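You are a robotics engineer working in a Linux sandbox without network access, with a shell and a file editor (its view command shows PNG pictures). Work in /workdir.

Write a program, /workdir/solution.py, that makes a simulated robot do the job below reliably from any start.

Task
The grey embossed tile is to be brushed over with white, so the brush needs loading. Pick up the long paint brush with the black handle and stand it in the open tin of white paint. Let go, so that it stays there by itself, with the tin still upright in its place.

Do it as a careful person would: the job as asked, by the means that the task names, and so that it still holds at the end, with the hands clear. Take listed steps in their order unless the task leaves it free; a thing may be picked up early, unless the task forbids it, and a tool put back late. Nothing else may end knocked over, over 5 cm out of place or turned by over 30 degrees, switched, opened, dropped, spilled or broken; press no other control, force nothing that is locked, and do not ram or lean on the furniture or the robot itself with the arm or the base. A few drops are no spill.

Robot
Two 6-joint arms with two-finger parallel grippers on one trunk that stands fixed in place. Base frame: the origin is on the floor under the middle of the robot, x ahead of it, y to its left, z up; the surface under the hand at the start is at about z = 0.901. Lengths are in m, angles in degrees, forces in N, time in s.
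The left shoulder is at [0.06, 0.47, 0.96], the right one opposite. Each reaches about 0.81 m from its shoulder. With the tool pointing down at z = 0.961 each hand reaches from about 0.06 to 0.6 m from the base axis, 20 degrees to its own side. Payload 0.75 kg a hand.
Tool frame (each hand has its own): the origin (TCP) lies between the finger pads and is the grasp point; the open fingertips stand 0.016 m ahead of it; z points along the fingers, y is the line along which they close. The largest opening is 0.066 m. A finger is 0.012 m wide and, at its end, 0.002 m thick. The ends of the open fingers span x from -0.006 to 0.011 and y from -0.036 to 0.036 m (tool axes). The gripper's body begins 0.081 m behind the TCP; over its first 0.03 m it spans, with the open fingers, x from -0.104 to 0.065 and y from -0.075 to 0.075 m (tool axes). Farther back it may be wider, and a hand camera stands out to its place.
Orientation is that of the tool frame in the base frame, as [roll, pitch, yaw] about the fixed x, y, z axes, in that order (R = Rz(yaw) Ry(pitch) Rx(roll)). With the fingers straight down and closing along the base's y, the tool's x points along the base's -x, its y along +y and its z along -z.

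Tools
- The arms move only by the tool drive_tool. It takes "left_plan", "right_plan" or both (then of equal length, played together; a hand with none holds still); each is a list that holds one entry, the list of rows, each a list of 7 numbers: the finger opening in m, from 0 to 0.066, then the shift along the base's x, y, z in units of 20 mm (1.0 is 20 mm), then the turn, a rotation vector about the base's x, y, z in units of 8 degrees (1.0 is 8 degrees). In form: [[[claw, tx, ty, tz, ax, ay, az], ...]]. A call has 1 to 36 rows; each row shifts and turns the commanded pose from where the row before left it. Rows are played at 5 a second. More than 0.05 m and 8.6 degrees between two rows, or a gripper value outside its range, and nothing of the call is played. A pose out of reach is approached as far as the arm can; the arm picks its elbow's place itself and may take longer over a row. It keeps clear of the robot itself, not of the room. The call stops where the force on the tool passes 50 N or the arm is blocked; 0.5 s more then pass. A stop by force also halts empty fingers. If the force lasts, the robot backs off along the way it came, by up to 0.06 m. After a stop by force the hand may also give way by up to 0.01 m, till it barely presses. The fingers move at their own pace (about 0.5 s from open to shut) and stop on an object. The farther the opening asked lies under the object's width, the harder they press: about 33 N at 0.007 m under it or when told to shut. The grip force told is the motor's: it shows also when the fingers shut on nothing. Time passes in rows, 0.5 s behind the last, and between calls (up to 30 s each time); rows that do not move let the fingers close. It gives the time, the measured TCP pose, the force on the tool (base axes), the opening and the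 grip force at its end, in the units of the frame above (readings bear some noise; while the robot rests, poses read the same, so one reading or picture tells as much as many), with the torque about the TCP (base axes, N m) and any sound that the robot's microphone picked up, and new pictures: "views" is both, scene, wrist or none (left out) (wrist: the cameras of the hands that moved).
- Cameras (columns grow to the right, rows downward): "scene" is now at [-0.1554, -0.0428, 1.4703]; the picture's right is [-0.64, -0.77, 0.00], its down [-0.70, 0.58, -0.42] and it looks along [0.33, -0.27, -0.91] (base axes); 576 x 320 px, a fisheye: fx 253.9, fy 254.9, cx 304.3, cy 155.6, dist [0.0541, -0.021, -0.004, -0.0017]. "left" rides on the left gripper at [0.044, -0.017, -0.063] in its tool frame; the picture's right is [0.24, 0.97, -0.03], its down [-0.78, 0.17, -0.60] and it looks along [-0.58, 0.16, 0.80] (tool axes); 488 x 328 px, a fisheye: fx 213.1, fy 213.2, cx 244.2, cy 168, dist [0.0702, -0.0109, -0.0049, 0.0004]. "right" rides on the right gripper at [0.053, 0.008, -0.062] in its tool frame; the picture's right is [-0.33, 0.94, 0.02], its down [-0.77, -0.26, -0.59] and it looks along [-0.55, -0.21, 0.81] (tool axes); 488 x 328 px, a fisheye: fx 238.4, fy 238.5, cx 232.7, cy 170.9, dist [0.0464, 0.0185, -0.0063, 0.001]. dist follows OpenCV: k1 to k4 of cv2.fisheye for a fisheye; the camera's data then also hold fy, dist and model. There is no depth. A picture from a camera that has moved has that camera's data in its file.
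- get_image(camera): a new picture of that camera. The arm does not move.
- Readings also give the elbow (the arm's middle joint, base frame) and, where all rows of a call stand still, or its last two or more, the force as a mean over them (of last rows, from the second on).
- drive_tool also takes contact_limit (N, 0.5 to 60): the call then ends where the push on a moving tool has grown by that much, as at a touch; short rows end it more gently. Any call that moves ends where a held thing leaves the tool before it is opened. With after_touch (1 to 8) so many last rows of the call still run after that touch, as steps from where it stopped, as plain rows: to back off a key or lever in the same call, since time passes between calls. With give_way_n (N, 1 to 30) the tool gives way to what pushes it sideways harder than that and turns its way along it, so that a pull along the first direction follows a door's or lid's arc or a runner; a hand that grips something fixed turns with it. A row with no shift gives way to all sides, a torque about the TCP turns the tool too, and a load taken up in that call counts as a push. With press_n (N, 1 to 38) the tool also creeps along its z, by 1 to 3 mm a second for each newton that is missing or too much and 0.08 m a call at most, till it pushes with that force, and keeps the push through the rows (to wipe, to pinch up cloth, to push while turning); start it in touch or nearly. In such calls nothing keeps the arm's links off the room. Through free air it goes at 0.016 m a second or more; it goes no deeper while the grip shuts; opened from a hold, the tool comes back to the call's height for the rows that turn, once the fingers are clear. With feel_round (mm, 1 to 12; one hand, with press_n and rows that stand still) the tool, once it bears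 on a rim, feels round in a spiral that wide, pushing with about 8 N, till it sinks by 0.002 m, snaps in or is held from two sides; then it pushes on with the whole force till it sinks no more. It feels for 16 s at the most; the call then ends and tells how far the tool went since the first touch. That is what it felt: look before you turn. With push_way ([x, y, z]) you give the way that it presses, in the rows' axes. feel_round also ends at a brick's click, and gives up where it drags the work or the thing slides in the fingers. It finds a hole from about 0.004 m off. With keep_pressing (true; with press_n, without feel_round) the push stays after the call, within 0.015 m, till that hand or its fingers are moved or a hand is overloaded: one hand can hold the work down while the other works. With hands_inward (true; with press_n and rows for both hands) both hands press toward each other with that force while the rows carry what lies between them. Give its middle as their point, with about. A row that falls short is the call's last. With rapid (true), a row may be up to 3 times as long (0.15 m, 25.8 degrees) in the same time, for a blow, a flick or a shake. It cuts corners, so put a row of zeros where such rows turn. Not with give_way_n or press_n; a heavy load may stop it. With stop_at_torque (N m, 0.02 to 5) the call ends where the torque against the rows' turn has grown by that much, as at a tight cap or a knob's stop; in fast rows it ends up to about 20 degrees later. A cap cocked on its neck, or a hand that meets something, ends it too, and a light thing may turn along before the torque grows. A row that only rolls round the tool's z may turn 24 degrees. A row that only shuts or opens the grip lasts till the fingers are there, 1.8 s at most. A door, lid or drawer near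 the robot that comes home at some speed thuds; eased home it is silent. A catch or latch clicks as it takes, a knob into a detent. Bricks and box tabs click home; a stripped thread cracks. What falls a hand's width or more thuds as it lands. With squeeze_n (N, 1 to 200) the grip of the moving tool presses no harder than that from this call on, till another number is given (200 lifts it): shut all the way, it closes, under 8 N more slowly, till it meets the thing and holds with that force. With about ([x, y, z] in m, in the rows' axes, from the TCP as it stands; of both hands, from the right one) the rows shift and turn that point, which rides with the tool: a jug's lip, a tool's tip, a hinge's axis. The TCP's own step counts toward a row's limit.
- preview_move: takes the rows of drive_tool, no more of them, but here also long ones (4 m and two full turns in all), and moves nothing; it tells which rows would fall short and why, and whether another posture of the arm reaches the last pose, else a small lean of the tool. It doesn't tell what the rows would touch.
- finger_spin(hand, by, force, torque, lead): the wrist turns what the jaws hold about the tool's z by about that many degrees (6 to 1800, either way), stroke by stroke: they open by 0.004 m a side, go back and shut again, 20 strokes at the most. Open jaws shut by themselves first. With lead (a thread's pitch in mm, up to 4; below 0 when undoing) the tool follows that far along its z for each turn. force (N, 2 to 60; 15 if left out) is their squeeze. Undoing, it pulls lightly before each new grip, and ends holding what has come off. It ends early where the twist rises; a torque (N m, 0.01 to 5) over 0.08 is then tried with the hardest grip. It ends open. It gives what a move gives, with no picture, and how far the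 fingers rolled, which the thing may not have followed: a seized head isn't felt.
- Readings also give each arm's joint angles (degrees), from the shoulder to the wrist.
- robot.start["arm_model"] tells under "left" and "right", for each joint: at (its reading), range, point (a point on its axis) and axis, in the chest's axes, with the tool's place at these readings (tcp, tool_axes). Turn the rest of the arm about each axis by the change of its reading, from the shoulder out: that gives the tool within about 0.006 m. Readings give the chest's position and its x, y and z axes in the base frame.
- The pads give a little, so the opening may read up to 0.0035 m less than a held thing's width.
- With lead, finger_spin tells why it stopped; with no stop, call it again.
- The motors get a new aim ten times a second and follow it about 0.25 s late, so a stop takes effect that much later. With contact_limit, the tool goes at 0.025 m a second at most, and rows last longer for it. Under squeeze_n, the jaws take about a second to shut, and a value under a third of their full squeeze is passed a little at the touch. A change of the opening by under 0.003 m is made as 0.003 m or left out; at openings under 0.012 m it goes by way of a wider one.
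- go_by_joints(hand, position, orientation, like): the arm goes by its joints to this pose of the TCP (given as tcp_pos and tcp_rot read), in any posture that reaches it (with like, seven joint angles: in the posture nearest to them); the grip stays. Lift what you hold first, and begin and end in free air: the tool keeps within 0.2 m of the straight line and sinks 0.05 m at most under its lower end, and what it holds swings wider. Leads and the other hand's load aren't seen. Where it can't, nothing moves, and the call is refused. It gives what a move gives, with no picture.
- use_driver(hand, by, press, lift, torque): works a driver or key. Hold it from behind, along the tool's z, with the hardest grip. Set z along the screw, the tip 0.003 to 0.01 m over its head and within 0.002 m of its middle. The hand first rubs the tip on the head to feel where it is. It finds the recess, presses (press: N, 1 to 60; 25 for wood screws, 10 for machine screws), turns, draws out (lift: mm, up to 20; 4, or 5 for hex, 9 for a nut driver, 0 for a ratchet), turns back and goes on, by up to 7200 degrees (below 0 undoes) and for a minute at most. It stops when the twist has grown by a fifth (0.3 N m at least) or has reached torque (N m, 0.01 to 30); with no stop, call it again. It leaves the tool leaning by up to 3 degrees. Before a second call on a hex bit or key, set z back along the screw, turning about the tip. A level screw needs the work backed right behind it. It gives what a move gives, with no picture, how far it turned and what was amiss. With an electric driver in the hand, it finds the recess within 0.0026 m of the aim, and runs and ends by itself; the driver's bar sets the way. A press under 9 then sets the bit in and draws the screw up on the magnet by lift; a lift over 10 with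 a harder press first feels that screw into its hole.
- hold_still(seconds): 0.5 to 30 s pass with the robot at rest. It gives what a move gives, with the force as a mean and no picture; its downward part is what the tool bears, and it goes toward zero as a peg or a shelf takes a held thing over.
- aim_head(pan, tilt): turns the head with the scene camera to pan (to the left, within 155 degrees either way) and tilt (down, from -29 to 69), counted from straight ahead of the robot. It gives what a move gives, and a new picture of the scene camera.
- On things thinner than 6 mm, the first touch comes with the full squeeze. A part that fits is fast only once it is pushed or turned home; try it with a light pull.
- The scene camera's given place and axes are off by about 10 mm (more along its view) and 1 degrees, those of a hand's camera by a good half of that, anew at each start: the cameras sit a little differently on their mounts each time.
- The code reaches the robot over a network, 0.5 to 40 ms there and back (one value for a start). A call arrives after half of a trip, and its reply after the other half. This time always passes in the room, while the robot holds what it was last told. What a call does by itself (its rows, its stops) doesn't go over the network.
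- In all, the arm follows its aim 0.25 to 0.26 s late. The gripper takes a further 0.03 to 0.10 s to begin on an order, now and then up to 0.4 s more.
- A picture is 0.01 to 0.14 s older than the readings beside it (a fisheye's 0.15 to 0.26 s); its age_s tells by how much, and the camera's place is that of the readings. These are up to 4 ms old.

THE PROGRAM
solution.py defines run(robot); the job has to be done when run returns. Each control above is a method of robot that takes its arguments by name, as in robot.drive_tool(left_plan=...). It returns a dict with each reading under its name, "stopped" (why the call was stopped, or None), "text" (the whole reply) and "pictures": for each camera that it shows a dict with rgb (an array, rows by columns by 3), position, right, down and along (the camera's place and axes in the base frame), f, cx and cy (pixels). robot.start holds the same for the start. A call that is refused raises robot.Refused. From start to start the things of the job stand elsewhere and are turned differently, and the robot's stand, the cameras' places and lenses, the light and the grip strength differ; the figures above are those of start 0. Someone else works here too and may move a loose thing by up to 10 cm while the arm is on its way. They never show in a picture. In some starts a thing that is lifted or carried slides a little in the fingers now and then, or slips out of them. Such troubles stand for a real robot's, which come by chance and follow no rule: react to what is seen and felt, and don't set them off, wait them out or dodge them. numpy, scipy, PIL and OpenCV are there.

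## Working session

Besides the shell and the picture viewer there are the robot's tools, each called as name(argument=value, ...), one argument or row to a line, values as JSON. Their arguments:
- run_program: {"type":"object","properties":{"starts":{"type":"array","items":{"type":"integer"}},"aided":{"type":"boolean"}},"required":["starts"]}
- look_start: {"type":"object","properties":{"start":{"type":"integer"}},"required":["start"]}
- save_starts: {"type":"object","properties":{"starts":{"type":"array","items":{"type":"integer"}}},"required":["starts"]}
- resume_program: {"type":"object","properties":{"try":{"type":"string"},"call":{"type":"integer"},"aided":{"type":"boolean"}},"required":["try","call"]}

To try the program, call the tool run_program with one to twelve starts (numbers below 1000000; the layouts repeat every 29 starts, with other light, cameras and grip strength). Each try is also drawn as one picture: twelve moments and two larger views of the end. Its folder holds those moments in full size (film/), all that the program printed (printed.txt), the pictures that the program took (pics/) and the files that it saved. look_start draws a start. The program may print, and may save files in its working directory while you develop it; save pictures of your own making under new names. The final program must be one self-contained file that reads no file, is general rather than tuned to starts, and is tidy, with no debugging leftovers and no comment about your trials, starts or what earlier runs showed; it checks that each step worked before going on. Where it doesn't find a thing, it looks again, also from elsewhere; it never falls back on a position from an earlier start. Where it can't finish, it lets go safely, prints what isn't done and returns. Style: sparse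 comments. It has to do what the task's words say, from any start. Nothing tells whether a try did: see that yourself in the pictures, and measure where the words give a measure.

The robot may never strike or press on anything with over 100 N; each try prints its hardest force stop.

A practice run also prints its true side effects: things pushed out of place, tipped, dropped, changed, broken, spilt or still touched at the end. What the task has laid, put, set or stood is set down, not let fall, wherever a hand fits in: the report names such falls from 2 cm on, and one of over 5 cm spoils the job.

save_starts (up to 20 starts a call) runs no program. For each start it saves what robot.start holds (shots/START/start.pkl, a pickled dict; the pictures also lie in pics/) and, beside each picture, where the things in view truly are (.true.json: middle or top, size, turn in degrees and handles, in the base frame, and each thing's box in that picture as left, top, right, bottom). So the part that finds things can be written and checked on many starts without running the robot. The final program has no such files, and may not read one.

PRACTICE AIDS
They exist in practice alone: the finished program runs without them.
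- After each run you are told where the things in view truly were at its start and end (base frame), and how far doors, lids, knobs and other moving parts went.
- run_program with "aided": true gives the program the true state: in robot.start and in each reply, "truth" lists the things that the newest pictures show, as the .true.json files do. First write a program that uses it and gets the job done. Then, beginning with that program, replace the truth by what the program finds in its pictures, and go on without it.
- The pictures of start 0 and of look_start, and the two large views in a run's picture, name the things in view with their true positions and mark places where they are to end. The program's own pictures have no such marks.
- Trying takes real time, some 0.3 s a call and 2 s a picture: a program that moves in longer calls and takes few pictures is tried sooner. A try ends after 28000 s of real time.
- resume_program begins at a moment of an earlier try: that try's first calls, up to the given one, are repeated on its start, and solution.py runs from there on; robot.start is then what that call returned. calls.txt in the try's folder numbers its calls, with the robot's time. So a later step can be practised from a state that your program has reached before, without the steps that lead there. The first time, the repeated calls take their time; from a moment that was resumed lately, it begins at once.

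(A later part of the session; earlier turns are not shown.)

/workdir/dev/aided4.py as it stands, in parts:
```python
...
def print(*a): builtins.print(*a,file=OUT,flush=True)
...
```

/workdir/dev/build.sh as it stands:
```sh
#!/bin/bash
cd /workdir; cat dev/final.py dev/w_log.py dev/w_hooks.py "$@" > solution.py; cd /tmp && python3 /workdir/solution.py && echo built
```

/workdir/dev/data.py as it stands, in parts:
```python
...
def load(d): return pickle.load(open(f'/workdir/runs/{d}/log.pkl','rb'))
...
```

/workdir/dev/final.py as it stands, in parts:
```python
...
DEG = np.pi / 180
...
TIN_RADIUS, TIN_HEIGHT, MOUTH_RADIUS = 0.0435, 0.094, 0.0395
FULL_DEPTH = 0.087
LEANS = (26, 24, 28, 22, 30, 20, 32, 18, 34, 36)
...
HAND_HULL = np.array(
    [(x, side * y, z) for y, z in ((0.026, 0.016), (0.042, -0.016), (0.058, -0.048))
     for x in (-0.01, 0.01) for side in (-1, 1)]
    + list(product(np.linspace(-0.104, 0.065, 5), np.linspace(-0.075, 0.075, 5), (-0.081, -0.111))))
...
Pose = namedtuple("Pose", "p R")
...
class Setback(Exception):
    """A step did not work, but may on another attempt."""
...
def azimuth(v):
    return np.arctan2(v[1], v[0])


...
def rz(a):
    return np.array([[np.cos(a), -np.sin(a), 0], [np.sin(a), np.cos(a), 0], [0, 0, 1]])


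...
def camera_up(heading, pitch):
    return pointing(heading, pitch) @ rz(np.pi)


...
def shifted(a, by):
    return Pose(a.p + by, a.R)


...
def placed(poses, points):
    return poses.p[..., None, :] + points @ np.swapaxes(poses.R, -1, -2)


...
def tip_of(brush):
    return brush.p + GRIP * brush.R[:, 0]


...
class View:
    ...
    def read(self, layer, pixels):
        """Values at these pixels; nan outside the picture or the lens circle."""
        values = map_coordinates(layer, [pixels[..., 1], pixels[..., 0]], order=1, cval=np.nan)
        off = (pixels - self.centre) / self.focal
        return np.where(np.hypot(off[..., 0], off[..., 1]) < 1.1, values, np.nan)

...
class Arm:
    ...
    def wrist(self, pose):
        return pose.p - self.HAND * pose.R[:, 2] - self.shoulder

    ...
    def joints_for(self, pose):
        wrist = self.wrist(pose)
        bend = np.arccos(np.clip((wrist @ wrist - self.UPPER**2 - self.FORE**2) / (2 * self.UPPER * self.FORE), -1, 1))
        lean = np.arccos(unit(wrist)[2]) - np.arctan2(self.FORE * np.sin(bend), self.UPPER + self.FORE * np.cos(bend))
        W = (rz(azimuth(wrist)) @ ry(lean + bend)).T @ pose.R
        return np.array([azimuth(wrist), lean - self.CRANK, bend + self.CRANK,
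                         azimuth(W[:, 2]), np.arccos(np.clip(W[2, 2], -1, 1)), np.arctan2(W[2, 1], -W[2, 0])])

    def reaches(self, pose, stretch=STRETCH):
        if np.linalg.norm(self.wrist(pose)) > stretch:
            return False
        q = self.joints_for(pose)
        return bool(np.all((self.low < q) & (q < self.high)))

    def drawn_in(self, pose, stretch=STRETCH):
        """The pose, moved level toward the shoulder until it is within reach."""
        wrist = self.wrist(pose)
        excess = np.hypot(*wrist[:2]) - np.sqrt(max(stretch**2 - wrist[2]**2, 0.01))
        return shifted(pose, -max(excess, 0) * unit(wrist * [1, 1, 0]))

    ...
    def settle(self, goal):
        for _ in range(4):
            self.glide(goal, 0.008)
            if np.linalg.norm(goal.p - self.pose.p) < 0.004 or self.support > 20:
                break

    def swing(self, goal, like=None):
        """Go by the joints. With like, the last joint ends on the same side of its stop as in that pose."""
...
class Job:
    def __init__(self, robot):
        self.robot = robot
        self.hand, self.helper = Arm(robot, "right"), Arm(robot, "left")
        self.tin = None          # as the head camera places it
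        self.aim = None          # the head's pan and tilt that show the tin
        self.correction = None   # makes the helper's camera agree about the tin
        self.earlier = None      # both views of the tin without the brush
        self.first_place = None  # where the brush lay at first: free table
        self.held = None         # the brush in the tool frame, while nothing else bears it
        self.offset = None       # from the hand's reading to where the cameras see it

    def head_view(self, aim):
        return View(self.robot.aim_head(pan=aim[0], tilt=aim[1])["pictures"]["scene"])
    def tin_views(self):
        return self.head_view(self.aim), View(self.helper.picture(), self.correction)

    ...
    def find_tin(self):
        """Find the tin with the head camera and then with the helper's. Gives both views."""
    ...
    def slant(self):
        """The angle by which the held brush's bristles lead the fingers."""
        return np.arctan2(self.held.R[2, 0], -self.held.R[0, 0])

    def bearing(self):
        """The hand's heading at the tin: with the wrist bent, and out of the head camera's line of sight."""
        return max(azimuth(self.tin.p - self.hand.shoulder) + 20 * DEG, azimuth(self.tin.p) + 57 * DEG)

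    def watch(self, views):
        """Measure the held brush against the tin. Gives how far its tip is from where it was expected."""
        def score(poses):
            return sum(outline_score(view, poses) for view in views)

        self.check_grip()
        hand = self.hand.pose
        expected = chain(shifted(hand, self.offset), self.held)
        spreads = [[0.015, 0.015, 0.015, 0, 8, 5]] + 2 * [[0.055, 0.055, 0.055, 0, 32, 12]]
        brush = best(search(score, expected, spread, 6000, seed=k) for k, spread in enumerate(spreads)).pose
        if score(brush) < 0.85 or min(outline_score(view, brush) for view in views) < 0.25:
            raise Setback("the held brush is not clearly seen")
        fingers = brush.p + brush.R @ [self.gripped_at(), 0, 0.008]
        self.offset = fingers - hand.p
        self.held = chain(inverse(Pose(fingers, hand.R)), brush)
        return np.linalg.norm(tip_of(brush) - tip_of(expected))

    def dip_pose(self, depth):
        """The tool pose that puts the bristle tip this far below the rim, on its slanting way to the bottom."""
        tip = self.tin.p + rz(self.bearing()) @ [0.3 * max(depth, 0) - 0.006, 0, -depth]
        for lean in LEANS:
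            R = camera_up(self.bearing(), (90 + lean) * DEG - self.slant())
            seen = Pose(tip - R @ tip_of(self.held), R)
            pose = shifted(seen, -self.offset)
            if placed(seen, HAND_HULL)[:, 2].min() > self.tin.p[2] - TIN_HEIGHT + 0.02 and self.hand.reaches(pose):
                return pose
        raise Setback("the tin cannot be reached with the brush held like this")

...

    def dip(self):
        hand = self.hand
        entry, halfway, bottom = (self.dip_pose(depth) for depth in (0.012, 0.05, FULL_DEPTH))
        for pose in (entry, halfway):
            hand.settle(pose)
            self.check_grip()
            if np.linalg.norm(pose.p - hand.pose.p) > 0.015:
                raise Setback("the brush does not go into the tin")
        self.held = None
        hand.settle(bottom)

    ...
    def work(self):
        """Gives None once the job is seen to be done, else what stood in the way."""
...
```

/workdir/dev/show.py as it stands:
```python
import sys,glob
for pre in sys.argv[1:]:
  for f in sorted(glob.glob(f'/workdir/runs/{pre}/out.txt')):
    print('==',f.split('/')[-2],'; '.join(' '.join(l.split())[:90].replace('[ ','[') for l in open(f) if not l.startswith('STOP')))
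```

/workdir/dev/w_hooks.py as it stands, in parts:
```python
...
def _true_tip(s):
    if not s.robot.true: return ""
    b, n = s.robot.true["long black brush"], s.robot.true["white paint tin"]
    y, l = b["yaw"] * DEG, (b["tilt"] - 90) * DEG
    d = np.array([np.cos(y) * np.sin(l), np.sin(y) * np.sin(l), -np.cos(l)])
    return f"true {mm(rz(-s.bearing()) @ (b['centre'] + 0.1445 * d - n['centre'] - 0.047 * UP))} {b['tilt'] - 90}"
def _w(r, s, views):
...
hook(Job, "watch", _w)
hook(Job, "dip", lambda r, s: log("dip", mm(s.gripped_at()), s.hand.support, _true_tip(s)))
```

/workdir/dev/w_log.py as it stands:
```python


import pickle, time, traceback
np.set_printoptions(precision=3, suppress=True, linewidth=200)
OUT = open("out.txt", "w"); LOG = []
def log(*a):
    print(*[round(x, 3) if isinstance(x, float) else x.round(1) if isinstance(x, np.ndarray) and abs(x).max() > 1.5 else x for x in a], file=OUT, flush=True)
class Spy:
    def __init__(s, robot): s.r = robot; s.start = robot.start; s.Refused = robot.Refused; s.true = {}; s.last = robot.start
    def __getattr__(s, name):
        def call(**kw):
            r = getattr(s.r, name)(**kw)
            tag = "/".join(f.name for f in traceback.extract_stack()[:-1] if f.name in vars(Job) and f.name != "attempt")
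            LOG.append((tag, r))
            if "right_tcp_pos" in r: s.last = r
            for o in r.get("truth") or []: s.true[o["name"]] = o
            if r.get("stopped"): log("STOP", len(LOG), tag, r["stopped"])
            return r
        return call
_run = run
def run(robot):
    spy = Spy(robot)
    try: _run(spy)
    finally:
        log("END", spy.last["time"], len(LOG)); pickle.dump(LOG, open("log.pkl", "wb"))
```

```bash
cd /workdir && python3 dev/show.py '011*' | cut -c1-2500; ls runs/011_start45
```

```text
== 011_start12 tin 0.65; side 0.66; spot [398 -225] 132 0.87; look [-10 11 -14] 0.74; look [11 7 -8] 0.66; SETBACK 13 attempt the brush is no longer where it was seen; stand 0.11 upright 0.66; tin 0.66; side 0.63; spot [418 -176] 130 0.85; look [-9 7 -15] 0.7; look [11 9 -9] 0.63; look [3 2 2] 0.56; touch 0.902 10.1; grip 9; SETBACK 36 attempt stopped in row 5 (right hand): the held thing left the tool; the comman; stand 0.06 upright 0.66; tin 0.67; side 0.65; spot [460 -187] 141 0.84; look [-7 12 -8] 0.69; look [7 7 -10] 0.56; look [12 1 -4] 0.59; touch 0.902 10.9; grip -6; tin 0.68; side 0.62; watch 54 slant 34 tip [-11 -15 114] 0.68 0.39 true [-11 -13 111] 35; watch 7 slant 34 tip [-5 6 29] 0.77 0.61 true [-7 4 26] 25; dip -6 5.6 true [21 -9 -87] 25; stand 0.88 upright 0.61; END 155.7 90
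== 011_start35 tin 0.8; side 0.56; spot [401 -250] -50 0.75; look [17 13 -13] 0.48; look [12 5 -2] 0.54; SETBACK 13 attempt the brush is no longer where it was seen; stand 0.14 upright 0.81; tin 0.81; side 0.6; spot [452 -261] -52 0.7; look [20 15 -6] 0.51; look [9 5 -6] 0.54; look [0 1 0] 0.52; touch 0.917 13.1; grip 23; tin 0.75; side 0.59; watch 21 slant 24 tip [-69 9 92] 0.7 0.54 true [-69 4 91] 25; watch 8 slant 24 tip [-9 -7 31] 0.64 0.63 true [-7 -8 27] 25; dip 30 5.4 true [21 -8 -89] 25; stand 0.83 upright 0.72; END 100.3 58
== 011_start39 tin 0.81; side 0.41; spot [441 -55] 134 0.83; grasp (0, 25, -7, 0) True; look [-20 2 -3] 0.79; grasp (0, 25, -7, 0) True; look [3 -8 -5] 0.7; grasp (0, 25, -7, 0) True; look [-3 0 3] 0.63; touch 0.915 15.0; grip 12; tin 0.79; side 0.46; watch 37 slant 22 tip [-52 35 68] 0.76 0.56 true [-53 35 73] 23; watch 8 slant 21 tip [-11 2 32] 0.67 0.65 true [-8 2 30] 25; dip 17 5.7 true [20 6 -89] 25; stand 0.8 upright 0.68; END 88.0 46
== 011_start45 tin 0.84; side 0.34; spot [456 -127] 111 0.78; look [-15 -22 -13] 0.7; SETBACK 12 attempt the brush is no longer where it was seen; stand 0.07 upright 0.82; tin 0.81; side 0.3; spot [494 -87] 111 0.82; look [-11 -19 -15] 0.65; grasp (0, 25, -7, 0) True; look [4 -8 1] 0.68; grasp (0, 25, -7, 0) True; look [-1 0 2] 0.65; touch 0.916 12.7; grip 17; tin 0.81; side 0.31; watch 45 slant 28 tip [-54 47 60] 0.65 0.5 true [-54 38 59] 26; watch 7 slant 25 tip [-6 -5 20] 0.62 0.72 true [-4 -10 19] 30; SETBACK 42 attempt the tin cannot be reached with the brush held like this; touch 0.914 8.7; laid; stand 0.04 upright 0.81; tin 0.82; side 0.35; spot [422 -110] 110 0.83; look [-9 -17 -15] 0.74; look [7 -5 3] 0.66; look [-3 0 -1] 0.64; touch 0.914 13.6; grip 19; SETBACK 88 attempt stopped in row 5 (right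 hand): the held thing left the tool; the comman; stand 0.01 upright 0.81; tin 0.82; side 0.33; spot [420 -131] 110 0.81; look [-15 -15 -10] 0.75; look [9 -6 -2] 0.66; look [0 -1 0] 0.65; touch 0.913 14.2; grip 17; tin 0.82; side 0.3; watch 57 slant 22 tip [-67 54 55] 0.65 0.44 true [-66 36 55] 21; watch 15 slant 22 tip [-5 -15 17] 0.68 0.69 true [-4 -16 15] 33; watch 2 slant 22 tip [-5 1 26] 0.58 0.7 true [-3 -2 24] 31; SETBACK 129 attempt the tin cannot be reached with the brush held like this; touch 0.913 9.6; laid; stand 0.03 upright 0.82; tin 0.81; side 0.33; spot [423 -110] 111 0.85; look [-10 -18 -15] 0.74; look [4 -6 3] 0.65; look [1 0 1] 0.64; touch 0.914 9.0; grip 16; tin 0.82; side 0.3; watch 60 slant 24 tip [-62 57 59] 0.64 0.39 true [-59 33 59] 24; watch 19 slant 24 tip [-4 -19 31] 0.62 0.65 true [-2 -22 27] 35; watch 5 slant 24 tip [-7 5 30] 0.67 0.67 true [-3 -3 26] 31; SETBACK 194 attempt the tin cannot be reached with the brush held like this; touch 0.914 12.2; laid; stand 0.03 upright 0.82; tin 0.82; side 0.31; spot [425 -117] 110 0.85; look [-13 -16 -11] 0.74; look [8 -7 -2] 0.66; look [0 0 -2] 0.65; touch 0.914 12.5; grip 17; SETBACK 242 attempt stopped in row 1 (right hand): the held thing left the tool; the comma; stand 0.02 upright 0.82; tin 0.83; side 0.32; spot [420 -124] 110 0.82; look [-15 -16 -6] 0.75; look [10 -5 -6] 0.67; look [-1 -1 0] 0.65; touch 0.914 10.2; grip 16; tin 0.8; side 0.3; watch 64 slant 21 tip [-70 62 59] 0.66 0.37 true [-66 37 58] 22; watch 21 slant 22 tip [-3 -22 29] 0.6 0.65 true [0 -23 26] 36; watch 5 slant 22 tip [-5 5 32] 0.71 0.69 true [-1 -3 31] 32; SETBACK 284 attempt the tin cannot be reached with the
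calls.txt
film
film.png
log.pkl
out.txt
pics
printed.txt
solution.py
```

```bash
cd /workdir && cat > dev/replay.py <<'E'
import pickle, importlib.util, sys, os, numpy as np
np.set_printoptions(precision=3, suppress=True, linewidth=200)
def module(path):
    src=open(path).read().split("import pickle, time, traceback")[0]
    import types; m=types.ModuleType("m"); exec(compile(src,path,"exec"),m.__dict__); return m
class End(Exception): pass
class Replay:
    class Refused(Exception): pass
    def __init__(s, log, start, upto): s.log=log; s.start=start; s.k=0; s.upto=upto
    def __getattr__(s,name):
        def call(**kw):
            if s.k>=s.upto: raise End()
            s.k+=1; return s.log[s.k-1][1]
        return call
E
ls shots | head -50; python3 - <<'E'
import pickle
L=pickle.load(open('/workdir/runs/011_start45/log.pkl','rb'))
for k,(t,r) in enumerate(L[:44]): print(k+1,t,r.get('right_tcp_pos'),r.get('right_tcp_rot'),r.get('right_joint angles'),r.get('right_ft_force'))
E
```

```text
0
1
10
11
12
13
14
15
16
17
18
19
2
20
21
22
23
24
25
26
27
28
3
4
5
6
7
8
9
1 work [0.2716, -0.1025, 1.1708] [-179.3, -0.4, -179.9] [60.1, 22.9, 0.0, 35.4, 0.1, 122.5, 59.9] [3.9, 7.0, 7.0]
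2 work/let_go [0.2386, -0.1582, 1.1891] [-178.5, -0.8, -179.9] [60.2, 7.8, 0.0, 54.5, 0.1, 119.4, 60.0] [10.4, 16.0, 15.1]
3 work/let_go [0.2837, -0.4762, 1.2257] [178.5, -0.1, 179.6] [-3.0, -16.7, 0.0, 74.2, 1.8, 122.6, -1.7] [10.9, 0.0, 10.7]
4 work/find_tin/head_view [0.2826, -0.4759, 1.2253] [178.2, -0.1, -180.0] [-3.1, -16.8, 0.0, 74.5, 2.2, 122.6, -2.0] [9.4, 1.6, 11.1]
5 work/find_tin/helper_posts None None None None
6 work/find_tin [0.2826, -0.4759, 1.2252] [178.2, -0.1, -180.0] [-3.1, -16.8, 0.0, 74.5, 2.2, 122.6, -2.0] [8.9, 1.6, 10.6]
7 work/find_tin/side_view None None None None
8 work/pick_up [0.3327, -0.2267, 1.1993] [178.8, 0.8, -69.1] [41.1, 10.1, 0.0, 49.0, 1.3, 121.8, -69.2] [-12.8, -10.0, -13.1]
9 work/pick_up [0.439, -0.1417, 1.0375] [-179.8, 0.2, -69.1] [40.9, 30.8, 0.0, 49.6, 0.1, 99.3, -70.1] [0.5, 0.3, 5.4]
10 work/pick_up/look_closer None None None None
11 work/pick_up [0.4812, -0.1356, 0.9538] [179.9, 24.8, -70.1] [29.6, 34.8, 0.0, 62.4, 24.8, 79.5, -84.2] [-2.2, -1.4, 3.8]
12 work/pick_up/look_closer None None None None
13 work/let_go [0.4805, -0.1351, 0.9729] [179.1, 24.9, -70.3] [29.6, 34.8, 0.0, 58.7, 24.8, 83.5, -82.5] [-15.1, -8.3, -6.6]
14 work/let_go [0.4818, -0.1357, 1.0769] [179.8, 24.8, -70.2] [29.6, 39.8, 0.0, 29.5, 25.3, 104.9, -72.4] [-22.6, -12.5, -12.2]
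15 work/let_go [0.3671, -0.2005, 1.1842] [178.8, 24.7, -70.8] [29.6, 10.9, 0.0, 55.0, 25.9, 108.7, -70.3] [16.2, 9.4, 10.5]
16 work/let_go [0.2792, -0.472, 1.2309] [-178.6, -0.5, -178.7] [0.7, -16.7, 0.0, 73.0, -1.7, 124.2, -1.6] [9.7, 1.6, 9.9]
17 work/is_done/tin_views/head_view [0.2792, -0.472, 1.2309] [-178.6, -0.5, -178.7] [0.7, -16.7, 0.0, 73.0, -1.7, 124.2, -1.6] [9.8, 0.0, 11.1]
18 work/is_done/tin_views None None None None
19 work/find_tin/head_view [0.2792, -0.472, 1.2309] [-178.6, -0.5, -178.7] [0.7, -16.7, 0.0, 73.0, -1.7, 124.2, -1.6] [9.9, 1.2, 10.5]
20 work/find_tin/side_view None None None None
21 work/pick_up [0.332, -0.2268, 1.1992] [179.3, 0.8, -70.1] [41.3, 9.4, 0.0, 50.1, 1.1, 120.9, -68.1] [-9.1, -8.6, -10.6]
22 work/pick_up [0.4353, -0.1386, 1.0366] [179.8, -0.3, -69.3] [41.5, 31.1, 0.0, 49.2, -0.2, 100.0, -69.2] [-11.5, -10.2, -4.2]
23 work/pick_up/look_closer None None None None
24 work/pick_up [0.5172, -0.0894, 0.951] [-172.0, 24.8, -68.0] [32.4, 42.9, 0.0, 48.8, 23.2, 76.3, -81.0] [-4.6, -1.3, 3.1]
25 work/pick_up/look_closer None None None None
26 work/pick_up [0.5196, -0.0854, 0.9221] [-172.9, 24.7, -65.6] [32.4, 46.7, 0.0, 47.2, 23.9, 76.1, -84.2] [-22.4, -14.6, -3.7]
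27 work/pick_up/look_closer None None None None
28 work/pick_up/grip [0.5197, -0.0852, 0.9185] [-173.2, 24.7, -65.6] [32.4, 47.1, 0.0, 47.1, 23.9, 76.1, -84.4] [-17.7, -11.6, -1.0]
29 work/pick_up/grip [0.5211, -0.0846, 0.9179] [-172.7, 24.7, -65.3] [32.4, 47.2, 0.0, 47.1, 24.0, 75.7, -84.7] [-6.9, -3.0, 3.1]
30 work/pick_up/grip [0.522, -0.0843, 0.9158] [-172.5, 24.9, -65.4] [32.3, 47.2, 0.0, 47.5, 24.2, 75.1, -84.9] [10.1, 6.1, 9.2]
31 work/pick_up/grip [0.5223, -0.0843, 0.9158] [-172.4, 25.2, -65.5] [32.2, 47.1, 0.0, 47.7, 24.5, 74.8, -85.0] [12.8, 6.0, 12.7]
32 work/pick_up/grip [0.5224, -0.0842, 0.9136] [-172.2, 25.2, -65.3] [32.2, 47.2, 0.0, 48.1, 24.6, 74.3, -85.4] [8.0, 4.3, 8.8]
33 work/pick_up [0.522, -0.0853, 0.9761] [-172.8, 25.0, -65.3] [32.2, 48.0, 0.0, 34.4, 23.5, 86.6, -80.1] [-25.2, -15.6, -8.3]
34 work/pick_up [0.4934, -0.1049, 1.0497] [-175.2, 24.5, -66.4] [32.1, 42.3, 0.0, 30.4, 23.5, 97.6, -75.4] [9.5, 5.6, -2.6]
35 work/pick_up [0.3676, -0.1843, 1.2062] [-173.6, 24.6, -65.8] [32.1, 11.0, 0.0, 50.5, 24.3, 106.6, -71.3] [15.1, 9.0, 11.2]
36 work/line_up [0.5339, -0.0913, 1.2011] [100.5, -88.8, 146.7] [26.1, 16.6, 0.0, 78.9, 96.0, 41.3, 80.6] [0.8, 1.3, 4.9]
37 work/line_up [0.5761, -0.0195, 1.18] [-62.2, -89.1, -52.6] [31.9, 31.9, 0.0, 59.0, 92.2, 33.3, 88.4] [-17.4, -12.9, -4.6]
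38 work/line_up/find_tin/head_view [0.5763, -0.0195, 1.1801] [-61.1, -89.1, -53.8] [31.9, 32.0, 0.0, 58.9, 92.2, 33.3, 88.5] [-17.5, -12.6, -4.9]
39 work/line_up/find_tin/side_view None None None None
40 work/line_up [0.6339, -0.004, 1.139] [-1.2, -84.1, -114.2] [30.4, 49.4, 0.0, 38.9, 98.1, 34.4, 84.3] [-23.0, -11.8, -1.1]
41 work/line_up/tin_views/head_view [0.6339, -0.004, 1.1391] [-1.1, -84.1, -114.3] [30.4, 49.4, 0.0, 38.9, 98.1, 34.4, 84.3] [-23.5, -12.6, -2.0]
42 work/line_up/tin_views None None None None
43 work/let_go/lay_down [0.6025, -0.0248, 1.1671] [-14.2, -85.5, -101.3] [30.2, 37.1, 0.0, 55.0, 100.9, 34.8, 80.9] [23.3, 14.1, 0.0]
44 work/let_go/lay_down [0.3393, -0.1874, 1.223] [179.0, 21.7, -68.7] [34.8, 14.2, 0.0, 40.8, 24.4, 118.5, -63.8] [16.5, 11.2, 14.5]
```

```bash
cd /workdir && cat > dev/t_reach.py <<'E'
import sys; sys.path.insert(0,'dev')
from replay import *
m=module('dev/final.py')
L=pickle.load(open('runs/011_start45/log.pkl','rb'))
st=pickle.load(open('shots/16/start.pkl','rb'))
r=Replay(L,st,42); j=m.Job(r)
try: j.work()
except End: pass
print(j.tin.p, j.offset, j.held, j.slant()/m.DEG, j.bearing()/m.DEG, j.hand.shoulder, m.tip_of(j.held))
from itertools import product
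for bear in (j.bearing()/m.DEG,63,58,53,48):
  for depth in (-0.028,0.012,0.05,0.087):
    out=[]
    for lean in (20,24,28,32,36,40):
        b=bear*m.DEG
        tip=j.tin.p+m.rz(b)@[0.3*max(depth,0)-0.006,0,-depth]
        R=m.camera_up(b,(90+lean)*m.DEG-j.slant())
        seen=m.Pose(tip-R@m.tip_of(j.held),R); pose=m.shifted(seen,-j.offset)
        q=j.hand.joints_for(pose)/m.DEG
        out.append("%d: %.3f c%.3f q4 %.0f q5 %.0f"%(lean,np.linalg.norm(j.hand.wrist(pose)),m.placed(seen,m.HAND_HULL)[:,2].min()-j.tin.p[2]+m.TIN_HEIGHT,q[3],q[4]))
    print(round(bear),depth,' | '.join(out))
print(j.hand.low/m.DEG,j.hand.high/m.DEG)
E
python3 dev/t_reach.py
```

```text
Setback: the brush is no longer where it was seen.
Setback: the tin cannot be reached with the brush held like this.
[0.628 0.09  0.995] [-0.05   0.016  0.   ] Pose(p=array([0.013, 0.   , 0.003]), R=array([[-0.903,  0.011, -0.429],
       [ 0.071,  0.99 , -0.123],
       [ 0.424, -0.142, -0.895]])) 25.13422836506101 65.16496068368582 [ 0.06 -0.47  0.96] [-0.132  0.012  0.071]
65 -0.028 20: 0.625 c0.163 q4 56 q5 41 | 24: 0.611 c0.153 q4 62 q5 39 | 28: 0.598 c0.141 q4 83 q5 35 | 32: 0.586 c0.128 q4 100 q5 35 | 36: 0.576 c0.115 q4 113 q5 38 | 40: 0.567 c0.102 q4 123 q5 42
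65 0.012 20: 0.615 c0.123 q4 59 q5 39 | 24: 0.602 c0.113 q4 76 q5 35 | 28: 0.590 c0.101 q4 95 q5 34 | 32: 0.579 c0.088 q4 109 q5 37 | 36: 0.570 c0.075 q4 120 q5 40 | 40: 0.563 c0.062 q4 128 q5 45
65 0.05 20: 0.614 c0.085 q4 62 q5 37 | 24: 0.602 c0.075 q4 80 q5 34 | 28: 0.591 c0.063 q4 99 q5 34 | 32: 0.582 c0.050 q4 113 q5 37 | 36: 0.574 c0.037 q4 123 q5 41 | 40: 0.568 c0.024 q4 131 q5 46
65 0.087 20: 0.616 c0.048 q4 66 q5 35 | 24: 0.605 c0.038 q4 81 q5 33 | 28: 0.595 c0.026 q4 102 q5 34 | 32: 0.587 c0.013 q4 116 q5 37 | 36: 0.580 c-0.000 q4 125 q5 42 | 40: 0.576 c-0.013 q4 132 q5 47
63 -0.028 20: 0.620 c0.163 q4 52 q5 39 | 24: 0.606 c0.153 q4 61 q5 36 | 28: 0.592 c0.141 q4 86 q5 31 | 32: 0.581 c0.128 q4 104 q5 32 | 36: 0.570 c0.115 q4 117 q5 36 | 40: 0.562 c0.102 q4 127 q5 40
63 0.012 20: 0.610 c0.123 q4 56 q5 37 | 24: 0.597 c0.113 q4 79 q5 31 | 28: 0.584 c0.101 q4 98 q5 31 | 32: 0.574 c0.088 q4 113 q5 34 | 36: 0.565 c0.075 q4 124 q5 38 | 40: 0.557 c0.062 q4 132 q5 44
63 0.05 20: 0.610 c0.085 q4 60 q5 35 | 24: 0.597 c0.075 q4 84 q5 30 | 28: 0.586 c0.063 q4 103 q5 31 | 32: 0.577 c0.050 q4 117 q5 35 | 36: 0.569 c0.037 q4 127 q5 40 | 40: 0.563 c0.024 q4 134 q5 45
63 0.087 20: 0.612 c0.048 q4 64 q5 32 | 24: 0.600 c0.038 q4 87 q5 30 | 28: 0.590 c0.026 q4 107 q5 31 | 32: 0.582 c0.013 q4 120 q5 35 | 36: 0.575 c-0.000 q4 130 q5 40 | 40: 0.571 c-0.013 q4 136 q5 46
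58 -0.028 20: 0.611 c0.163 q4 44 q5 35 | 24: 0.596 c0.153 q4 67 q5 26 | 28: 0.582 c0.141 q4 93 q5 24 | 32: 0.570 c0.128 q4 113 q5 26 | 36: 0.559 c0.115 q4 128 q5 31 | 40: 0.550 c0.102 q4 137 q5 37
58 0.012 20: 0.601 c0.123 q4 57 q5 28 | 24: 0.587 c0.113 q4 84 q5 24 | 28: 0.574 c0.101 q4 107 q5 25 | 32: 0.563 c0.088 q4 123 q5 29 | 36: 0.554 c0.075 q4 134 q5 34 | 40: 0.546 c0.062 q4 142 q5 40
58 0.05 20: 0.602 c0.085 q4 63 q5 25 | 24: 0.588 c0.075 q4 92 q5 23 | 28: 0.577 c0.063 q4 114 q5 26 | 32: 0.567 c0.050 q4 128 q5 30 | 36: 0.558 c0.037 q4 138 q5 36 | 40: 0.552 c0.024 q4 144 q5 42
58 0.087 20: 0.604 c0.048 q4 65 q5 25 | 24: 0.592 c0.038 q4 97 q5 23 | 28: 0.581 c0.026 q4 118 q5 26 | 32: 0.572 c0.013 q4 132 q5 32 | 36: 0.566 c-0.000 q4 140 q5 37 | 40: 0.561 c-0.013 q4 146 q5 43
53 -0.028 20: 0.605 c0.163 q4 35 q5 28 | 24: 0.589 c0.153 q4 66 q5 18 | 28: 0.575 c0.141 q4 101 q5 17 | 32: 0.562 c0.128 q4 126 q5 21 | 36: 0.551 c0.115 q4 141 q5 27 | 40: 0.542 c0.102 q4 149 q5 33
53 0.012 20: 0.595 c0.123 q4 54 q5 20 | 24: 0.580 c0.113 q4 89 q5 16 | 28: 0.567 c0.101 q4 119 q5 19 | 32: 0.556 c0.088 q4 137 q5 24 | 36: 0.546 c0.075 q4 147 q5 31 | 40: 0.538 c0.062 q4 153 q5 38
53 0.05 20: 0.596 c0.085 q4 63 q5 17 | 24: 0.582 c0.075 q4 101 q5 16 | 28: 0.570 c0.063 q4 127 q5 20 | 32: 0.559 c0.050 q4 142 q5 27 | 36: 0.551 c0.037 q4 150 q5 33 | 40: 0.544 c0.024 q4 155 q5 40
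53 0.087 20: 0.598 c0.048 q4 68 q5 16 | 24: 0.586 c0.038 q4 109 q5 16 | 28: 0.575 c0.026 q4 133 q5 22 | 32: 0.566 c0.013 q4 145 q5 28 | 36: 0.558 c-0.000 q4 152 q5 35 | 40: 0.553 c-0.013 q4 156 q5 42
48 -0.028 20: 0.601 c0.163 q4 24 q5 21 | 24: 0.586 c0.153 q4 56 q5 11 | 28: 0.571 c0.141 q4 115 q5 10 | 32: 0.558 c0.128 q4 146 q5 16 | 36: 0.547 c0.115 q4 157 q5 24 | 40: 0.537 c0.102 q4 163 q5 31
48 0.012 20: 0.592 c0.123 q4 41 q5 13 | 24: 0.577 c0.113 q4 95 q5 9 | 28: 0.563 c0.101 q4 139 q5 14 | 32: 0.551 c0.088 q4 154 q5 21 | 36: 0.541 c0.075 q4 161 q5 29 | 40: 0.533 c0.062 q4 165 q5 36
48 0.05 20: 0.592 c0.085 q4 52 q5 11 | 24: 0.578 c0.075 q4 116 q5 10 | 28: 0.566 c0.063 q4 147 q5 16 | 32: 0.555 c0.050 q4 158 q5 24 | 36: 0.546 c0.037 q4 163 q5 31 | 40: 0.540 c0.024 q4 166 q5 39
48 0.087 20: 0.595 c0.048 q4 62 q5 9 | 24: 0.582 c0.038 q4 128 q5 11 | 28: 0.571 c0.026 q4 151 q5 18 | 32: 0.562 c0.013 q4 160 q5 26 | 36: 0.554 c-0.000 q4 164 q5 33 | 40: 0.549 c-0.013 q4 167 q5 40
[-172. -101.    5. -172. -102. -172.] [172.  67. 175. 172. 123. 172.]
```

```bash
cd /workdir && python3 - <<'E'
s=open('dev/final.py').read()
old=s[s.index('    def bearing(self):'):s.index('    def watch(self, views):')]
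s=s.replace(old,'')
old=s[s.index('    def dip_pose(self, depth):'):s.index('    def dip(self):')]
new='''    def dip_options(self, depth):
        """Tool poses clear of the table that put the bristle tip this far below the rim, on its slanting way down."""
        tip = self.tin.p + rz(self.bearing) @ [0.3 * max(depth, 0) - 0.006, 0, -depth]
        for lean in LEANS:
            R = camera_up(self.bearing, (90 + lean) * DEG - self.slant())
            seen = Pose(tip - R @ tip_of(self.held), R)
            if placed(seen, HAND_HULL)[:, 2].min() > self.tin.p[2] - TIN_HEIGHT + 0.02:
                yield shifted(seen, -self.offset)

    def dip_pose(self, depth):
        for stretch, pose in product((0.59, 0.6), self.dip_options(depth)):
            if self.hand.reaches(pose, stretch):
                return pose
        raise Setback("the tin cannot be reached with the brush held like this")

    def line_up(self):
        """Carry the brush to the tin and bring its tip over the mouth, until two looks agree."""
        hand = self.hand
        # Come with the wrist bent, and from beside the head camera's line of sight.
        self.bearing = max(azimuth(self.tin.p - hand.shoulder) + 20 * DEG, azimuth(self.tin.p) + 57 * DEG)
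        R = camera_up(self.bearing, 91 * DEG)
        for short in (0.13, 0.05):
            tip = self.tin.p + rz(self.bearing) @ [-short, 0, 0.07]
            hand.swing(hand.drawn_in(Pose(tip - R @ tip_of(self.held), R), 0.575))
        self.offset = np.zeros(3)
        self.watch(self.find_tin())
        # A straighter wrist reaches farther.
        for _ in range(4):
            if not any(hand.reaches(pose, 0.582) for pose in self.dip_options(FULL_DEPTH)):
                self.bearing -= 3 * DEG
        for _ in range(4):
            hand.settle(self.dip_pose(-0.028))
            if self.watch(self.tin_views()) < 0.01:
                return
        raise Setback("the brush does not stay lined up with the tin")

'''
s=s.replace(old,new)
s=s.replace('''        self.offset = None       # from the hand's reading to where the cameras see it
''','''        self.offset = None       # from the hand's reading to where the cameras see it
        self.bearing = None      # the hand's heading at the tin
''')
open('dev/final.py','w').write(s)
h=open('dev/w_hooks.py').read().replace('s.bearing()','s.bearing').replace('log("dip", mm','log("dip", round(s.bearing/DEG), mm')
open('dev/w_hooks.py','w').write(h)
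E
dev/build.sh; cat runs/010_start39/calls.txt | cut -c1-160 | head -40; python3 dev/show.py '010_start39' | cut -c1-1500
```

```text
built
1 3.4 s drive_tool
2 6.7 s drive_tool
3 7.9 s aim_head
4 12.9 s drive_tool
5 12.9 s get_image
6 13.8 s drive_tool
7 14.8 s aim_head
8 20.4 s drive_tool
9 22.7 s drive_tool
10 22.7 s get_image
11 24.6 s drive_tool
12 24.6 s get_image
13 26.4 s drive_tool
14 27.3 s drive_tool
15 28.2 s drive_tool
16 29.1 s drive_tool
17 29.1 s get_image
18 30.7 s drive_tool
19 32.8 s drive_tool
20 35.5 s drive_tool
21 40.5 s drive_tool
22 41.5 s aim_head
23 47.0 s drive_tool
24 49.3 s drive_tool
25 49.3 s get_image
26 51.6 s drive_tool
27 51.6 s get_image
28 53.3 s drive_tool
29 54.4 s drive_tool
30 55.5 s drive_tool
31 55.5 s get_image
32 56.7 s drive_tool
33 57.6 s drive_tool
34 58.5 s drive_tool
35 59.4 s drive_tool
36 60.3 s drive_tool
37 61.4 s drive_tool
38 62.3 s drive_tool
39 63.2 s drive_tool
40 64.1 s drive_tool
== 010_start39 grasp 0 25 -7 0 0.034; look [-18.9 4.7 -0.9] [-1.455 -1.405 -0.032] 0.772; grasp 0 25 -7 0 0.034; look [2.5 -5.8 -5. ] [1.8 1.8 1.9] 0.733; grasp 0 25 -7 0 0.027; look [-14.8 6.1 -9.7] [3.4 3.5 5. ] 0.072; SETBACK the brush is not where it was seen; grasp -0.012 20 -24 -8 0.015; look [-14.7 -5.1 -14.9] [0.891 0.764 0.553] 0.573; grasp -0.03 25 -24 0 0.022; look [-3.6 -1. 8.9] [1.9 1.7 1. ] 0.684; grasp -0.012 20 -24 -8 0.015; look [-1.8 0.7 -1.6] [1.5 1.4 -0.6] 0.723; down 0.933 -0.2 -0.7; down 0.93 3.6 0.1; down 0.926 3.5 0.8; down 0.924 1.8 0.2; down 0.92 4.2 -0.5; down 0.919 1.0 -0.1; down 0.918 0.9 1.4; down 0.918 -0.1 4.0; down 0.918 0.0 4.9; down 0.919 -0.1 5.9; down 0.919 0.0 8.1; shut 0.0 3.9 [-5. -2.2 -6.5]; SETBACK the fingers missed the handle; grasp -0.055 25 -34 0 0.024; look [-18.2 -1.1 -15. ] [-3.3 -3.7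 -4.6] 0.643; grasp -0.055 25 -24 -8 0.032; look [-1.4 -0. 10. ] [1.3 1.3 4.9] 0.675; grasp -0.055 25 -34 0 0.025; look [-0.022 1.049 0.698] [1.137 1.275 0.075] 0.614; down 0.931 0.0 0.1; down 0.932 -0.2 1.8; down 0.93 1.2 4.2; down 0.928 2.0 4.6; down 0.927 1.1 5.9; down 0.924 3.4 3.9; down 0.923 1.0 7.2; down 0.923 0.1 11.1; shut 0.0 4.6 [0.1 -4.5 -4.6]; SETBACK the fingers missed the handle; grasp -0.055 20 -34 -8 0.019; look [-16.3 12.1 -2.6] [-2.9 -4.1 -4.4] 0.721; grasp -0.055 20 -34 0 0.02; look [1.3 -7.8 -2.2] [0.9 1. 5.3] 0.681; grasp -0.055 10 -34 -8 0.016; look [0.5 0.683 -1.108] [0.889 1.28 -0.353] 0.661; down 0.938 -0.2 1.5; down 0.936
```

run_program(
  starts=[45,74,68,66],
  aided=true,
)

```text
start 45: the program ran to its end; ended at 136 s after 79 calls; force stops 0; side effects: none; picture: runs/012_start45/film.png
truly, at the start (base frame, m): long black brush middle [0.486, -0.117, 0.899], turned 112.0 degrees; white paint tin middle [0.667, 0.087, 0.938], turned -97.0 degrees; two-tier stand middle [1.299, -0.068, 1.041], turned 27.0 degrees; lid middle [0.535, -0.438, 1.064], turned 42.0 degrees
truly, at the end (base frame, m): long black brush middle [0.639, 0.052, 1.013], turned 52.0 degrees; white paint tin middle [0.671, 0.091, 0.938], turned -96.0 degrees; two-tier stand middle [1.299, -0.068, 1.041], turned 27.0 degrees; lid middle [0.535, -0.438, 1.064], turned 42.0 degrees; spray can middle [0.535, -0.438, 0.98], turned 42.0 degrees
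Setback: stopped in row 5 (right hand): the held thing left the tool; the commanded pose is now the measured one.
The brush stands in the tin of white paint.

start 74: the program ran to its end; ended at 122 s after 70 calls; force stops 0; side effects: none; picture: runs/012_start74/film.png
truly, at the start (base frame, m): long black brush middle [0.486, -0.117, 0.899], turned 112.0 degrees; white paint tin middle [0.667, 0.087, 0.938], turned -97.0 degrees; two-tier stand middle [1.299, -0.068, 1.041], turned 27.0 degrees; lid middle [0.535, -0.438, 1.064], turned 42.0 degrees
truly, at the end (base frame, m): long black brush middle [0.64, 0.048, 1.015], turned 54.0 degrees; white paint tin middle [0.671, 0.091, 0.938], turned -95.0 degrees; two-tier stand middle [1.299, -0.068, 1.041], turned 27.0 degrees; lid middle [0.535, -0.438, 1.064], turned 42.0 degrees; spray can middle [0.535, -0.438, 0.98], turned 42.0 degrees
Setback: the brush is no longer where it was seen.
The brush stands in the tin of white paint.

start 68: the program ran to its end; ended at 91 s after 49 calls; force stops 0; side effects: none; picture: runs/012_start68/film.png
truly, at the start (base frame, m): long black brush middle [0.449, -0.051, 0.898], turned 134.0 degrees; white paint tin middle [0.576, 0.028, 0.937], turned -85.0 degrees; two-tier stand middle [1.193, 0.039, 1.04], turned 64.0 degrees; glue stick middle [0.611, 0.243, 0.939], turned 51.0 degrees
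truly, at the end (base frame, m): long black brush middle [0.548, -0.025, 1.018], turned 64.0 degrees; white paint tin middle [0.576, 0.028, 0.937], turned -85.0 degrees; two-tier stand middle [1.193, 0.039, 1.04], turned 64.0 degrees; pillar candle middle [0.532, 0.616, 0.954], turned -131.0 degrees
The brush stands in the tin of white paint.

start 66: the program ran to its end; ended at 81 s after 45 calls; force stops 0; side effects: none; picture: runs/012_start66/film.png
truly, at the start (base frame, m): long black brush middle [0.442, -0.145, 0.903], turned -106.0 degrees; white paint tin middle [0.588, 0.015, 0.943], turned -85.0 degrees; two-tier stand middle [1.254, -0.162, 1.046], turned -89.0 degrees; pillar candle middle [0.588, 0.55, 0.955], turned -54.0 degrees
truly, at the end (base frame, m): long black brush middle [0.556, -0.031, 1.022], turned 57.0 degrees; white paint tin middle [0.588, 0.015, 0.943], turned -85.0 degrees; two-tier stand middle [1.254, -0.162, 1.046], turned -89.0 degrees; bookend middle [0.539, -0.514, 0.978], turned 180.0 degrees; pillar candle middle [0.588, 0.55, 0.955], turned -54.0 degrees
The brush stands in the tin of white paint.
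```

```bash
cd /workdir && python3 dev/show.py '012*' | cut -c1-1500; python3 - <<'E'
import pickle, numpy as np
np.set_printoptions(precision=3, suppress=True, linewidth=200)
for s in (45,74):
  L=pickle.load(open(f'/workdir/runs/012_start{s}/log.pkl','rb'))
  k0=max(k for k,(t,r) in enumerate(L) if 'line_up' in t)
  for k,(t,r) in list(enumerate(L))[k0-2:k0+14]:
    tr={o['name']:o for o in r.get('truth') or []}
    b,n=tr.get('long black brush'),tr.get('white paint tin')
    e=''
    if b and n:
        y,l=np.radians(b['yaw']),np.radians(b['tilt']-90); d=np.array([np.cos(y)*np.sin(l),np.sin(y)*np.sin(l),-np.cos(l)])
        e=f"tin {np.array(n['centre'])} tip {(np.array(b['centre'])+0.1445*d-n['centre']-[0,0,0.047])*1000//1} {b['tilt']-90} {b['yaw']}"
    print(k+1,t[5:20],r.get('right_tcp_pos'),r.get('right_joint angles'),r.get('right_ft_force'),e)
E
```

```text
== 012_start45 tin 0.81; side 0.33; spot [457 -128] 111 0.77; look [-15 -21 -12] 0.71; look [12 -6 0] 0.64; look [-1 -1 1] 0.6; touch 0.914 13.9; grip 19; SETBACK 22 attempt stopped in row 5 (right hand): the held thing left the tool; the comman; stand 0.04 upright 0.82; tin 0.82; side 0.32; spot [456 -129] 107 0.76; look [-15 -20 -12] 0.68; look [12 -7 -3] 0.63; look [1 -1 2] 0.6; touch 0.914 9.4; grip 19; tin 0.81; side 0.29; watch 54 slant 22 tip [-67 53 61] 0.64 0.44 true [-64 37 61] 22; watch 13 slant 24 tip [1 -13 28] 0.67 0.75 true [3 -17 27] 26; watch 0 slant 24 tip [-6 0 29] 0.69 0.76 true [-4 -5 29] 24; dip 53 17 2.2 true [31 0 -88] 30; stand 0.65 upright 0.76; END 135.5 79
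== 012_start66 tin 0.75; side 0.55; spot [449 -132] -105 0.76; grasp (12, 20, 7, 0) True; look [13 2 -15] 0.74; grasp (0, 20, 7, 0) True; look [-8 6 5] 0.75; grasp (12, 20, 7, 0) True; look [-1 0 -1] 0.68; touch 0.92 12.5; grip 12; tin 0.75; side 0.5; watch 29 slant 15 tip [-76 -21 88] 0.75 0.65 true [-74 -23 85] 17; watch 8 slant 14 tip [-8 -5 23] 0.72 0.64 true [-7 -1 20] 24; dip 62 10 6.5 true [30 4 -89] 25; stand 0.9 upright 0.63; END 80.5 45
== 012_start68 tin 0.75; side 0.61; spot [439 -90] 132 0.81; look [9 -31 -9] 0.75; grasp (0, 25, -7, 0) True; look [-8 -1 8] 0.68; grasp (0, 25, -7, 0) True; look [-2 2 0] 0.63; touch 0.916 14.4; grip -4; tin 0.76; side 0.55; watch 35 slant 23 tip [-83 26 82] 0.66 0.64 true [-88 24 80] 25; watch 5 slant 23 tip [-12 1 28] 0.67 0.67 true [-11 1 23] 26; dip 64 9 6.0 true [18 5 -89] 27; stand 0.81 upright 0.7; END 91.1 49
== 012_start74 tin 0.77; side 0.3; spot [455 -126] 111 0.74; look [-23 -29 -9] 0.78; look [-3 1 4] 0.69; SETBACK 13 attempt the brush is no longer where it was seen; stand 0.1 upright 0.79; tin 0.8; side 0.36; spot [437 -213] 113 0.75; look [-25 -23 -7] 0.75; look [0 -4 3] 0.7; look [-2 0 3] 0.65; touch 0.913 16.9; grip 5; tin 0.77; side 0.35; watch 62 slant 43 tip [-35 59 68] 0.29 0.64 true [-58 37 51] 23; watch 27 slant 28 tip [-30 -13 28] 0.8 0.77 true [-30 -17 25] 17; watch 2 slant 28 tip [-4 0 24] 0.72 0.77 true [-6 -4 20] 22; dip 53 -6 6.5 true [28 -2 -89] 27; stand 0.75 upright 0.77; END 122.2 70
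60 line_up [0.6248, 0.0231, 1.1471] [36.8, 45.7, 0.0, 41.8, 89.6, 16.4, 91.1] [8.8, 5.8, -6.1] tin [0.667 0.087 0.938] tip [ 1. -7. 28.] 24 48.0
61 line_up/tin_vie [0.6248, 0.0231, 1.1472] [36.8, 45.7, 0.0, 41.8, 89.7, 16.4, 91.1] [9.2, 5.6, -6.3] tin [0.667 0.087 0.938] tip [ 1. -7. 28.] 24 48.0
62 line_up/tin_vie None None None tin [0.667 0.087 0.938] tip [ 1. -7. 28.] 24 48.0
63 dip [0.6233, 0.0241, 1.1217] [37.0, 45.7, 0.0, 47.4, 111.1, 17.4, 68.2] [12.5, 11.4, -2.5] tin [0.667 0.087 0.938] tip [ 0. -5.  3.] 25 47.0
64 dip [0.6234, 0.0251, 1.1235] [37.1, 45.8, 0.0, 46.6, 108.5, 17.0, 71.5] [-12.0, -12.3, 3.5] tin [0.667 0.087 0.938] tip [-1. -5.  3.] 24 48.0
65 dip [0.6261, 0.028, 1.1076] [37.1, 47.3, 0.0, 46.3, 107.9, 17.1, 71.8] [-11.6, -9.8, 4.0] tin [0.667 0.087 0.938] tip [ -3.  -7. -17.] 21 48.0
66 dip [0.6348, 0.0347, 1.0665] [37.2, 52.1, 0.0, 44.9, 117.8, 18.0, 61.4] [-13.3, -12.8, 4.8] tin [0.667 0.087 0.938] tip [  6.  -1. -59.] 21 47.0
67 dip [0.6403, 0.0432, 1.0388] [37.5, 56.9, 0.0, 41.4, 123.7, 19.0, 55.5] [-12.8, -13.6, 7.1] tin [0.667 0.087 0.938] tip [ 12.  11. -88.] 22 48.0
68 dip [0.6409, 0.0451, 1.0382] [37.5, 57.8, 0.0, 40.2, 123.8, 19.2, 55.3] [-12.2, -11.5, 8.9] tin [0.667 0.087 0.938] tip [ 13.  13. -89.] 22 48.0
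69 dip [0.64, 0.0456, 1.0304] [37.6, 57.8, 0.0, 41.0, 123.5, 19.0, 55.6] [3.8, 3.8, 2.2] tin [0.671 0.091 0.938] tip [ 18.  25. -89.] 30 50.0
70 let_go [0.6394, 0.0465, 1.0265] [37.7, 58.0, 0.0, 41.1, 123.5, 18.9, 55.1] [2.5, 1.5, 4.3] tin [0.671 0.091 0.938] tip [ 20.  27. -89.] 36 52.0
71 let_go [0.6397, 0.0464, 1.0261] [37.7, 58.0, 0.0, 41.1, 123.5, 18.8, 55.2] [1.9, 0.8, 4.2] tin [0.671 0.091 0.938] tip [ 20.  27. -89.] 36 52.0
72 let_go [0.5922, -0.0125, 1.0329] [35.7, 38.7, 0.0, 74.9, 140.5, 28.4, 36.2] [16.8, 13.2, -4.1] tin [0.671 0.091 0.938] tip [ 20.  27. -89.] 36 52.0
73 let_go [0.5428, -0.0834, 1.133] [31.8, 17.0, 0.0, 91.7, 128.6, 28.3, 48.1] [13.4, 9.7, -1.6] tin [0.671 0.091 0.938] tip [ 20.  27. -89.] 36 52.0
74 let_go [0.5437, -0.0846, 1.1854] [31.7, 14.4, 0.0, 84.7, 109.6, 23.2, 69.1] [0.9, 0.3, -7.1] tin [0.671 0.091 0.938] tip [ 20.  27. -89.] 36 52.0
75 let_go [0.3027, -0.4529, 1.2342] [0.5, -11.2, 0.0, 67.2, 5.4, 125.7, 2.0] [4.4, 0.0, -0.9] tin [0.671 0.091 0.938] tip [ 20.  27. -89.] 36 52.0
50 line_up [0.621, 0.0211, 1.1587] [36.9, 44.8, 0.0, 38.7, 64.2, 18.2, 116.5] [9.0, 3.6, 0.3] tin [0.667 0.087 0.938] tip [-1. -8. 20.] 22 47.0
51 line_up/tin_vie [0.621, 0.0212, 1.1588] [36.9, 44.8, 0.0, 38.7, 64.3, 18.2, 116.5] [9.4, 4.4, 0.0] tin [0.667 0.087 0.938] tip [-1. -8. 20.] 22 47.0
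52 line_up/tin_vie None None None tin [0.667 0.087 0.938] tip [-1. -8. 20.] 22 47.0
53 dip [0.6217, 0.0234, 1.1257] [37.0, 44.8, 0.0, 45.2, 84.7, 16.3, 94.9] [8.9, 6.8, -1.6] tin [0.667 0.087 0.938] tip [  0.  -6. -15.] 22 47.0
54 dip [0.6254, 0.0286, 1.0974] [37.2, 47.2, 0.0, 46.7, 100.7, 16.2, 78.4] [-3.6, -3.6, 4.8] tin [0.667 0.087 0.938] tip [  3.   0. -45.] 22 47.0
55 dip [0.6281, 0.0326, 1.0813] [37.3, 49.0, 0.0, 45.4, 96.8, 16.0, 82.3] [-13.3, -12.2, 4.2] tin [0.667 0.087 0.938] tip [  5.   1. -62.] 21 47.0
56 dip [0.6282, 0.0323, 1.0822] [37.3, 49.0, 0.0, 45.3, 96.9, 16.0, 82.3] [-12.8, -9.3, 3.8] tin [0.667 0.087 0.938] tip [  5.   1. -61.] 21 47.0
57 dip [0.6351, 0.0383, 1.055] [37.4, 53.1, 0.0, 43.4, 108.3, 16.9, 70.4] [-11.9, -10.6, 8.0] tin [0.667 0.087 0.938] tip [ 16.  15. -89.] 24 48.0
58 dip [0.6364, 0.0393, 1.0544] [37.4, 53.6, 0.0, 42.6, 108.1, 16.9, 70.8] [-11.0, -12.0, 8.3] tin [0.667 0.087 0.938] tip [ 17.  16. -90.] 24 48.0
59 dip [0.6364, 0.0403, 1.0538] [37.4, 53.9, 0.0, 41.9, 105.0, 16.6, 74.0] [-11.6, -12.7, 9.3] tin [0.668 0.087 0.938] tip [ 18.  20. -88.] 25 49.0
60 dip [0.6358, 0.0418, 1.0508] [37.7, 54.0, 0.0, 42.3, 107.3, 15.9, 71.9] [2.2, -0.2, 6.5] tin [0.671 0.091 0.938] tip [ 18.  21. -89.] 27 49.0
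61 let_go [0.636, 0.0416, 1.0512] [37.7, 54.0, 0.0, 42.3, 107.9, 15.9, 71.3] [6.8, 6.2, -1.8] tin [0.671 0.091 0.938] tip [ 19.  27. -86.] 37 54.0
62 let_go [0.636, 0.0417, 1.0517] [37.7, 54.0, 0.0, 42.3, 108.4, 15.9, 71.0] [5.9, 5.1, -1.6] tin [0.671 0.091 0.938] tip [ 20.  27. -86.] 37 54.0
63 let_go [0.5898, -0.0185, 1.0474] [35.5, 35.5, 0.0, 75.1, 130.9, 23.3, 45.8] [17.5, 13.4, -4.4] tin [0.671 0.091 0.938] tip [ 20.  27. -86.] 37 54.0
64 let_go [0.536, -0.0854, 1.1476] [32.2, 14.2, 0.0, 90.3, 115.1, 23.4, 62.0] [14.4, 9.1, -2.0] tin [0.671 0.091 0.938] tip [ 20.  27. -86.] 37 54.0
65 let_go [0.5379, -0.0852, 1.1844] [32.1, 13.2, 0.0, 84.1, 96.2, 21.4, 82.3] [0.8, 1.2, -6.7] tin [0.671 0.091 0.938] tip [ 20.  27. -86.] 37 54.0
```

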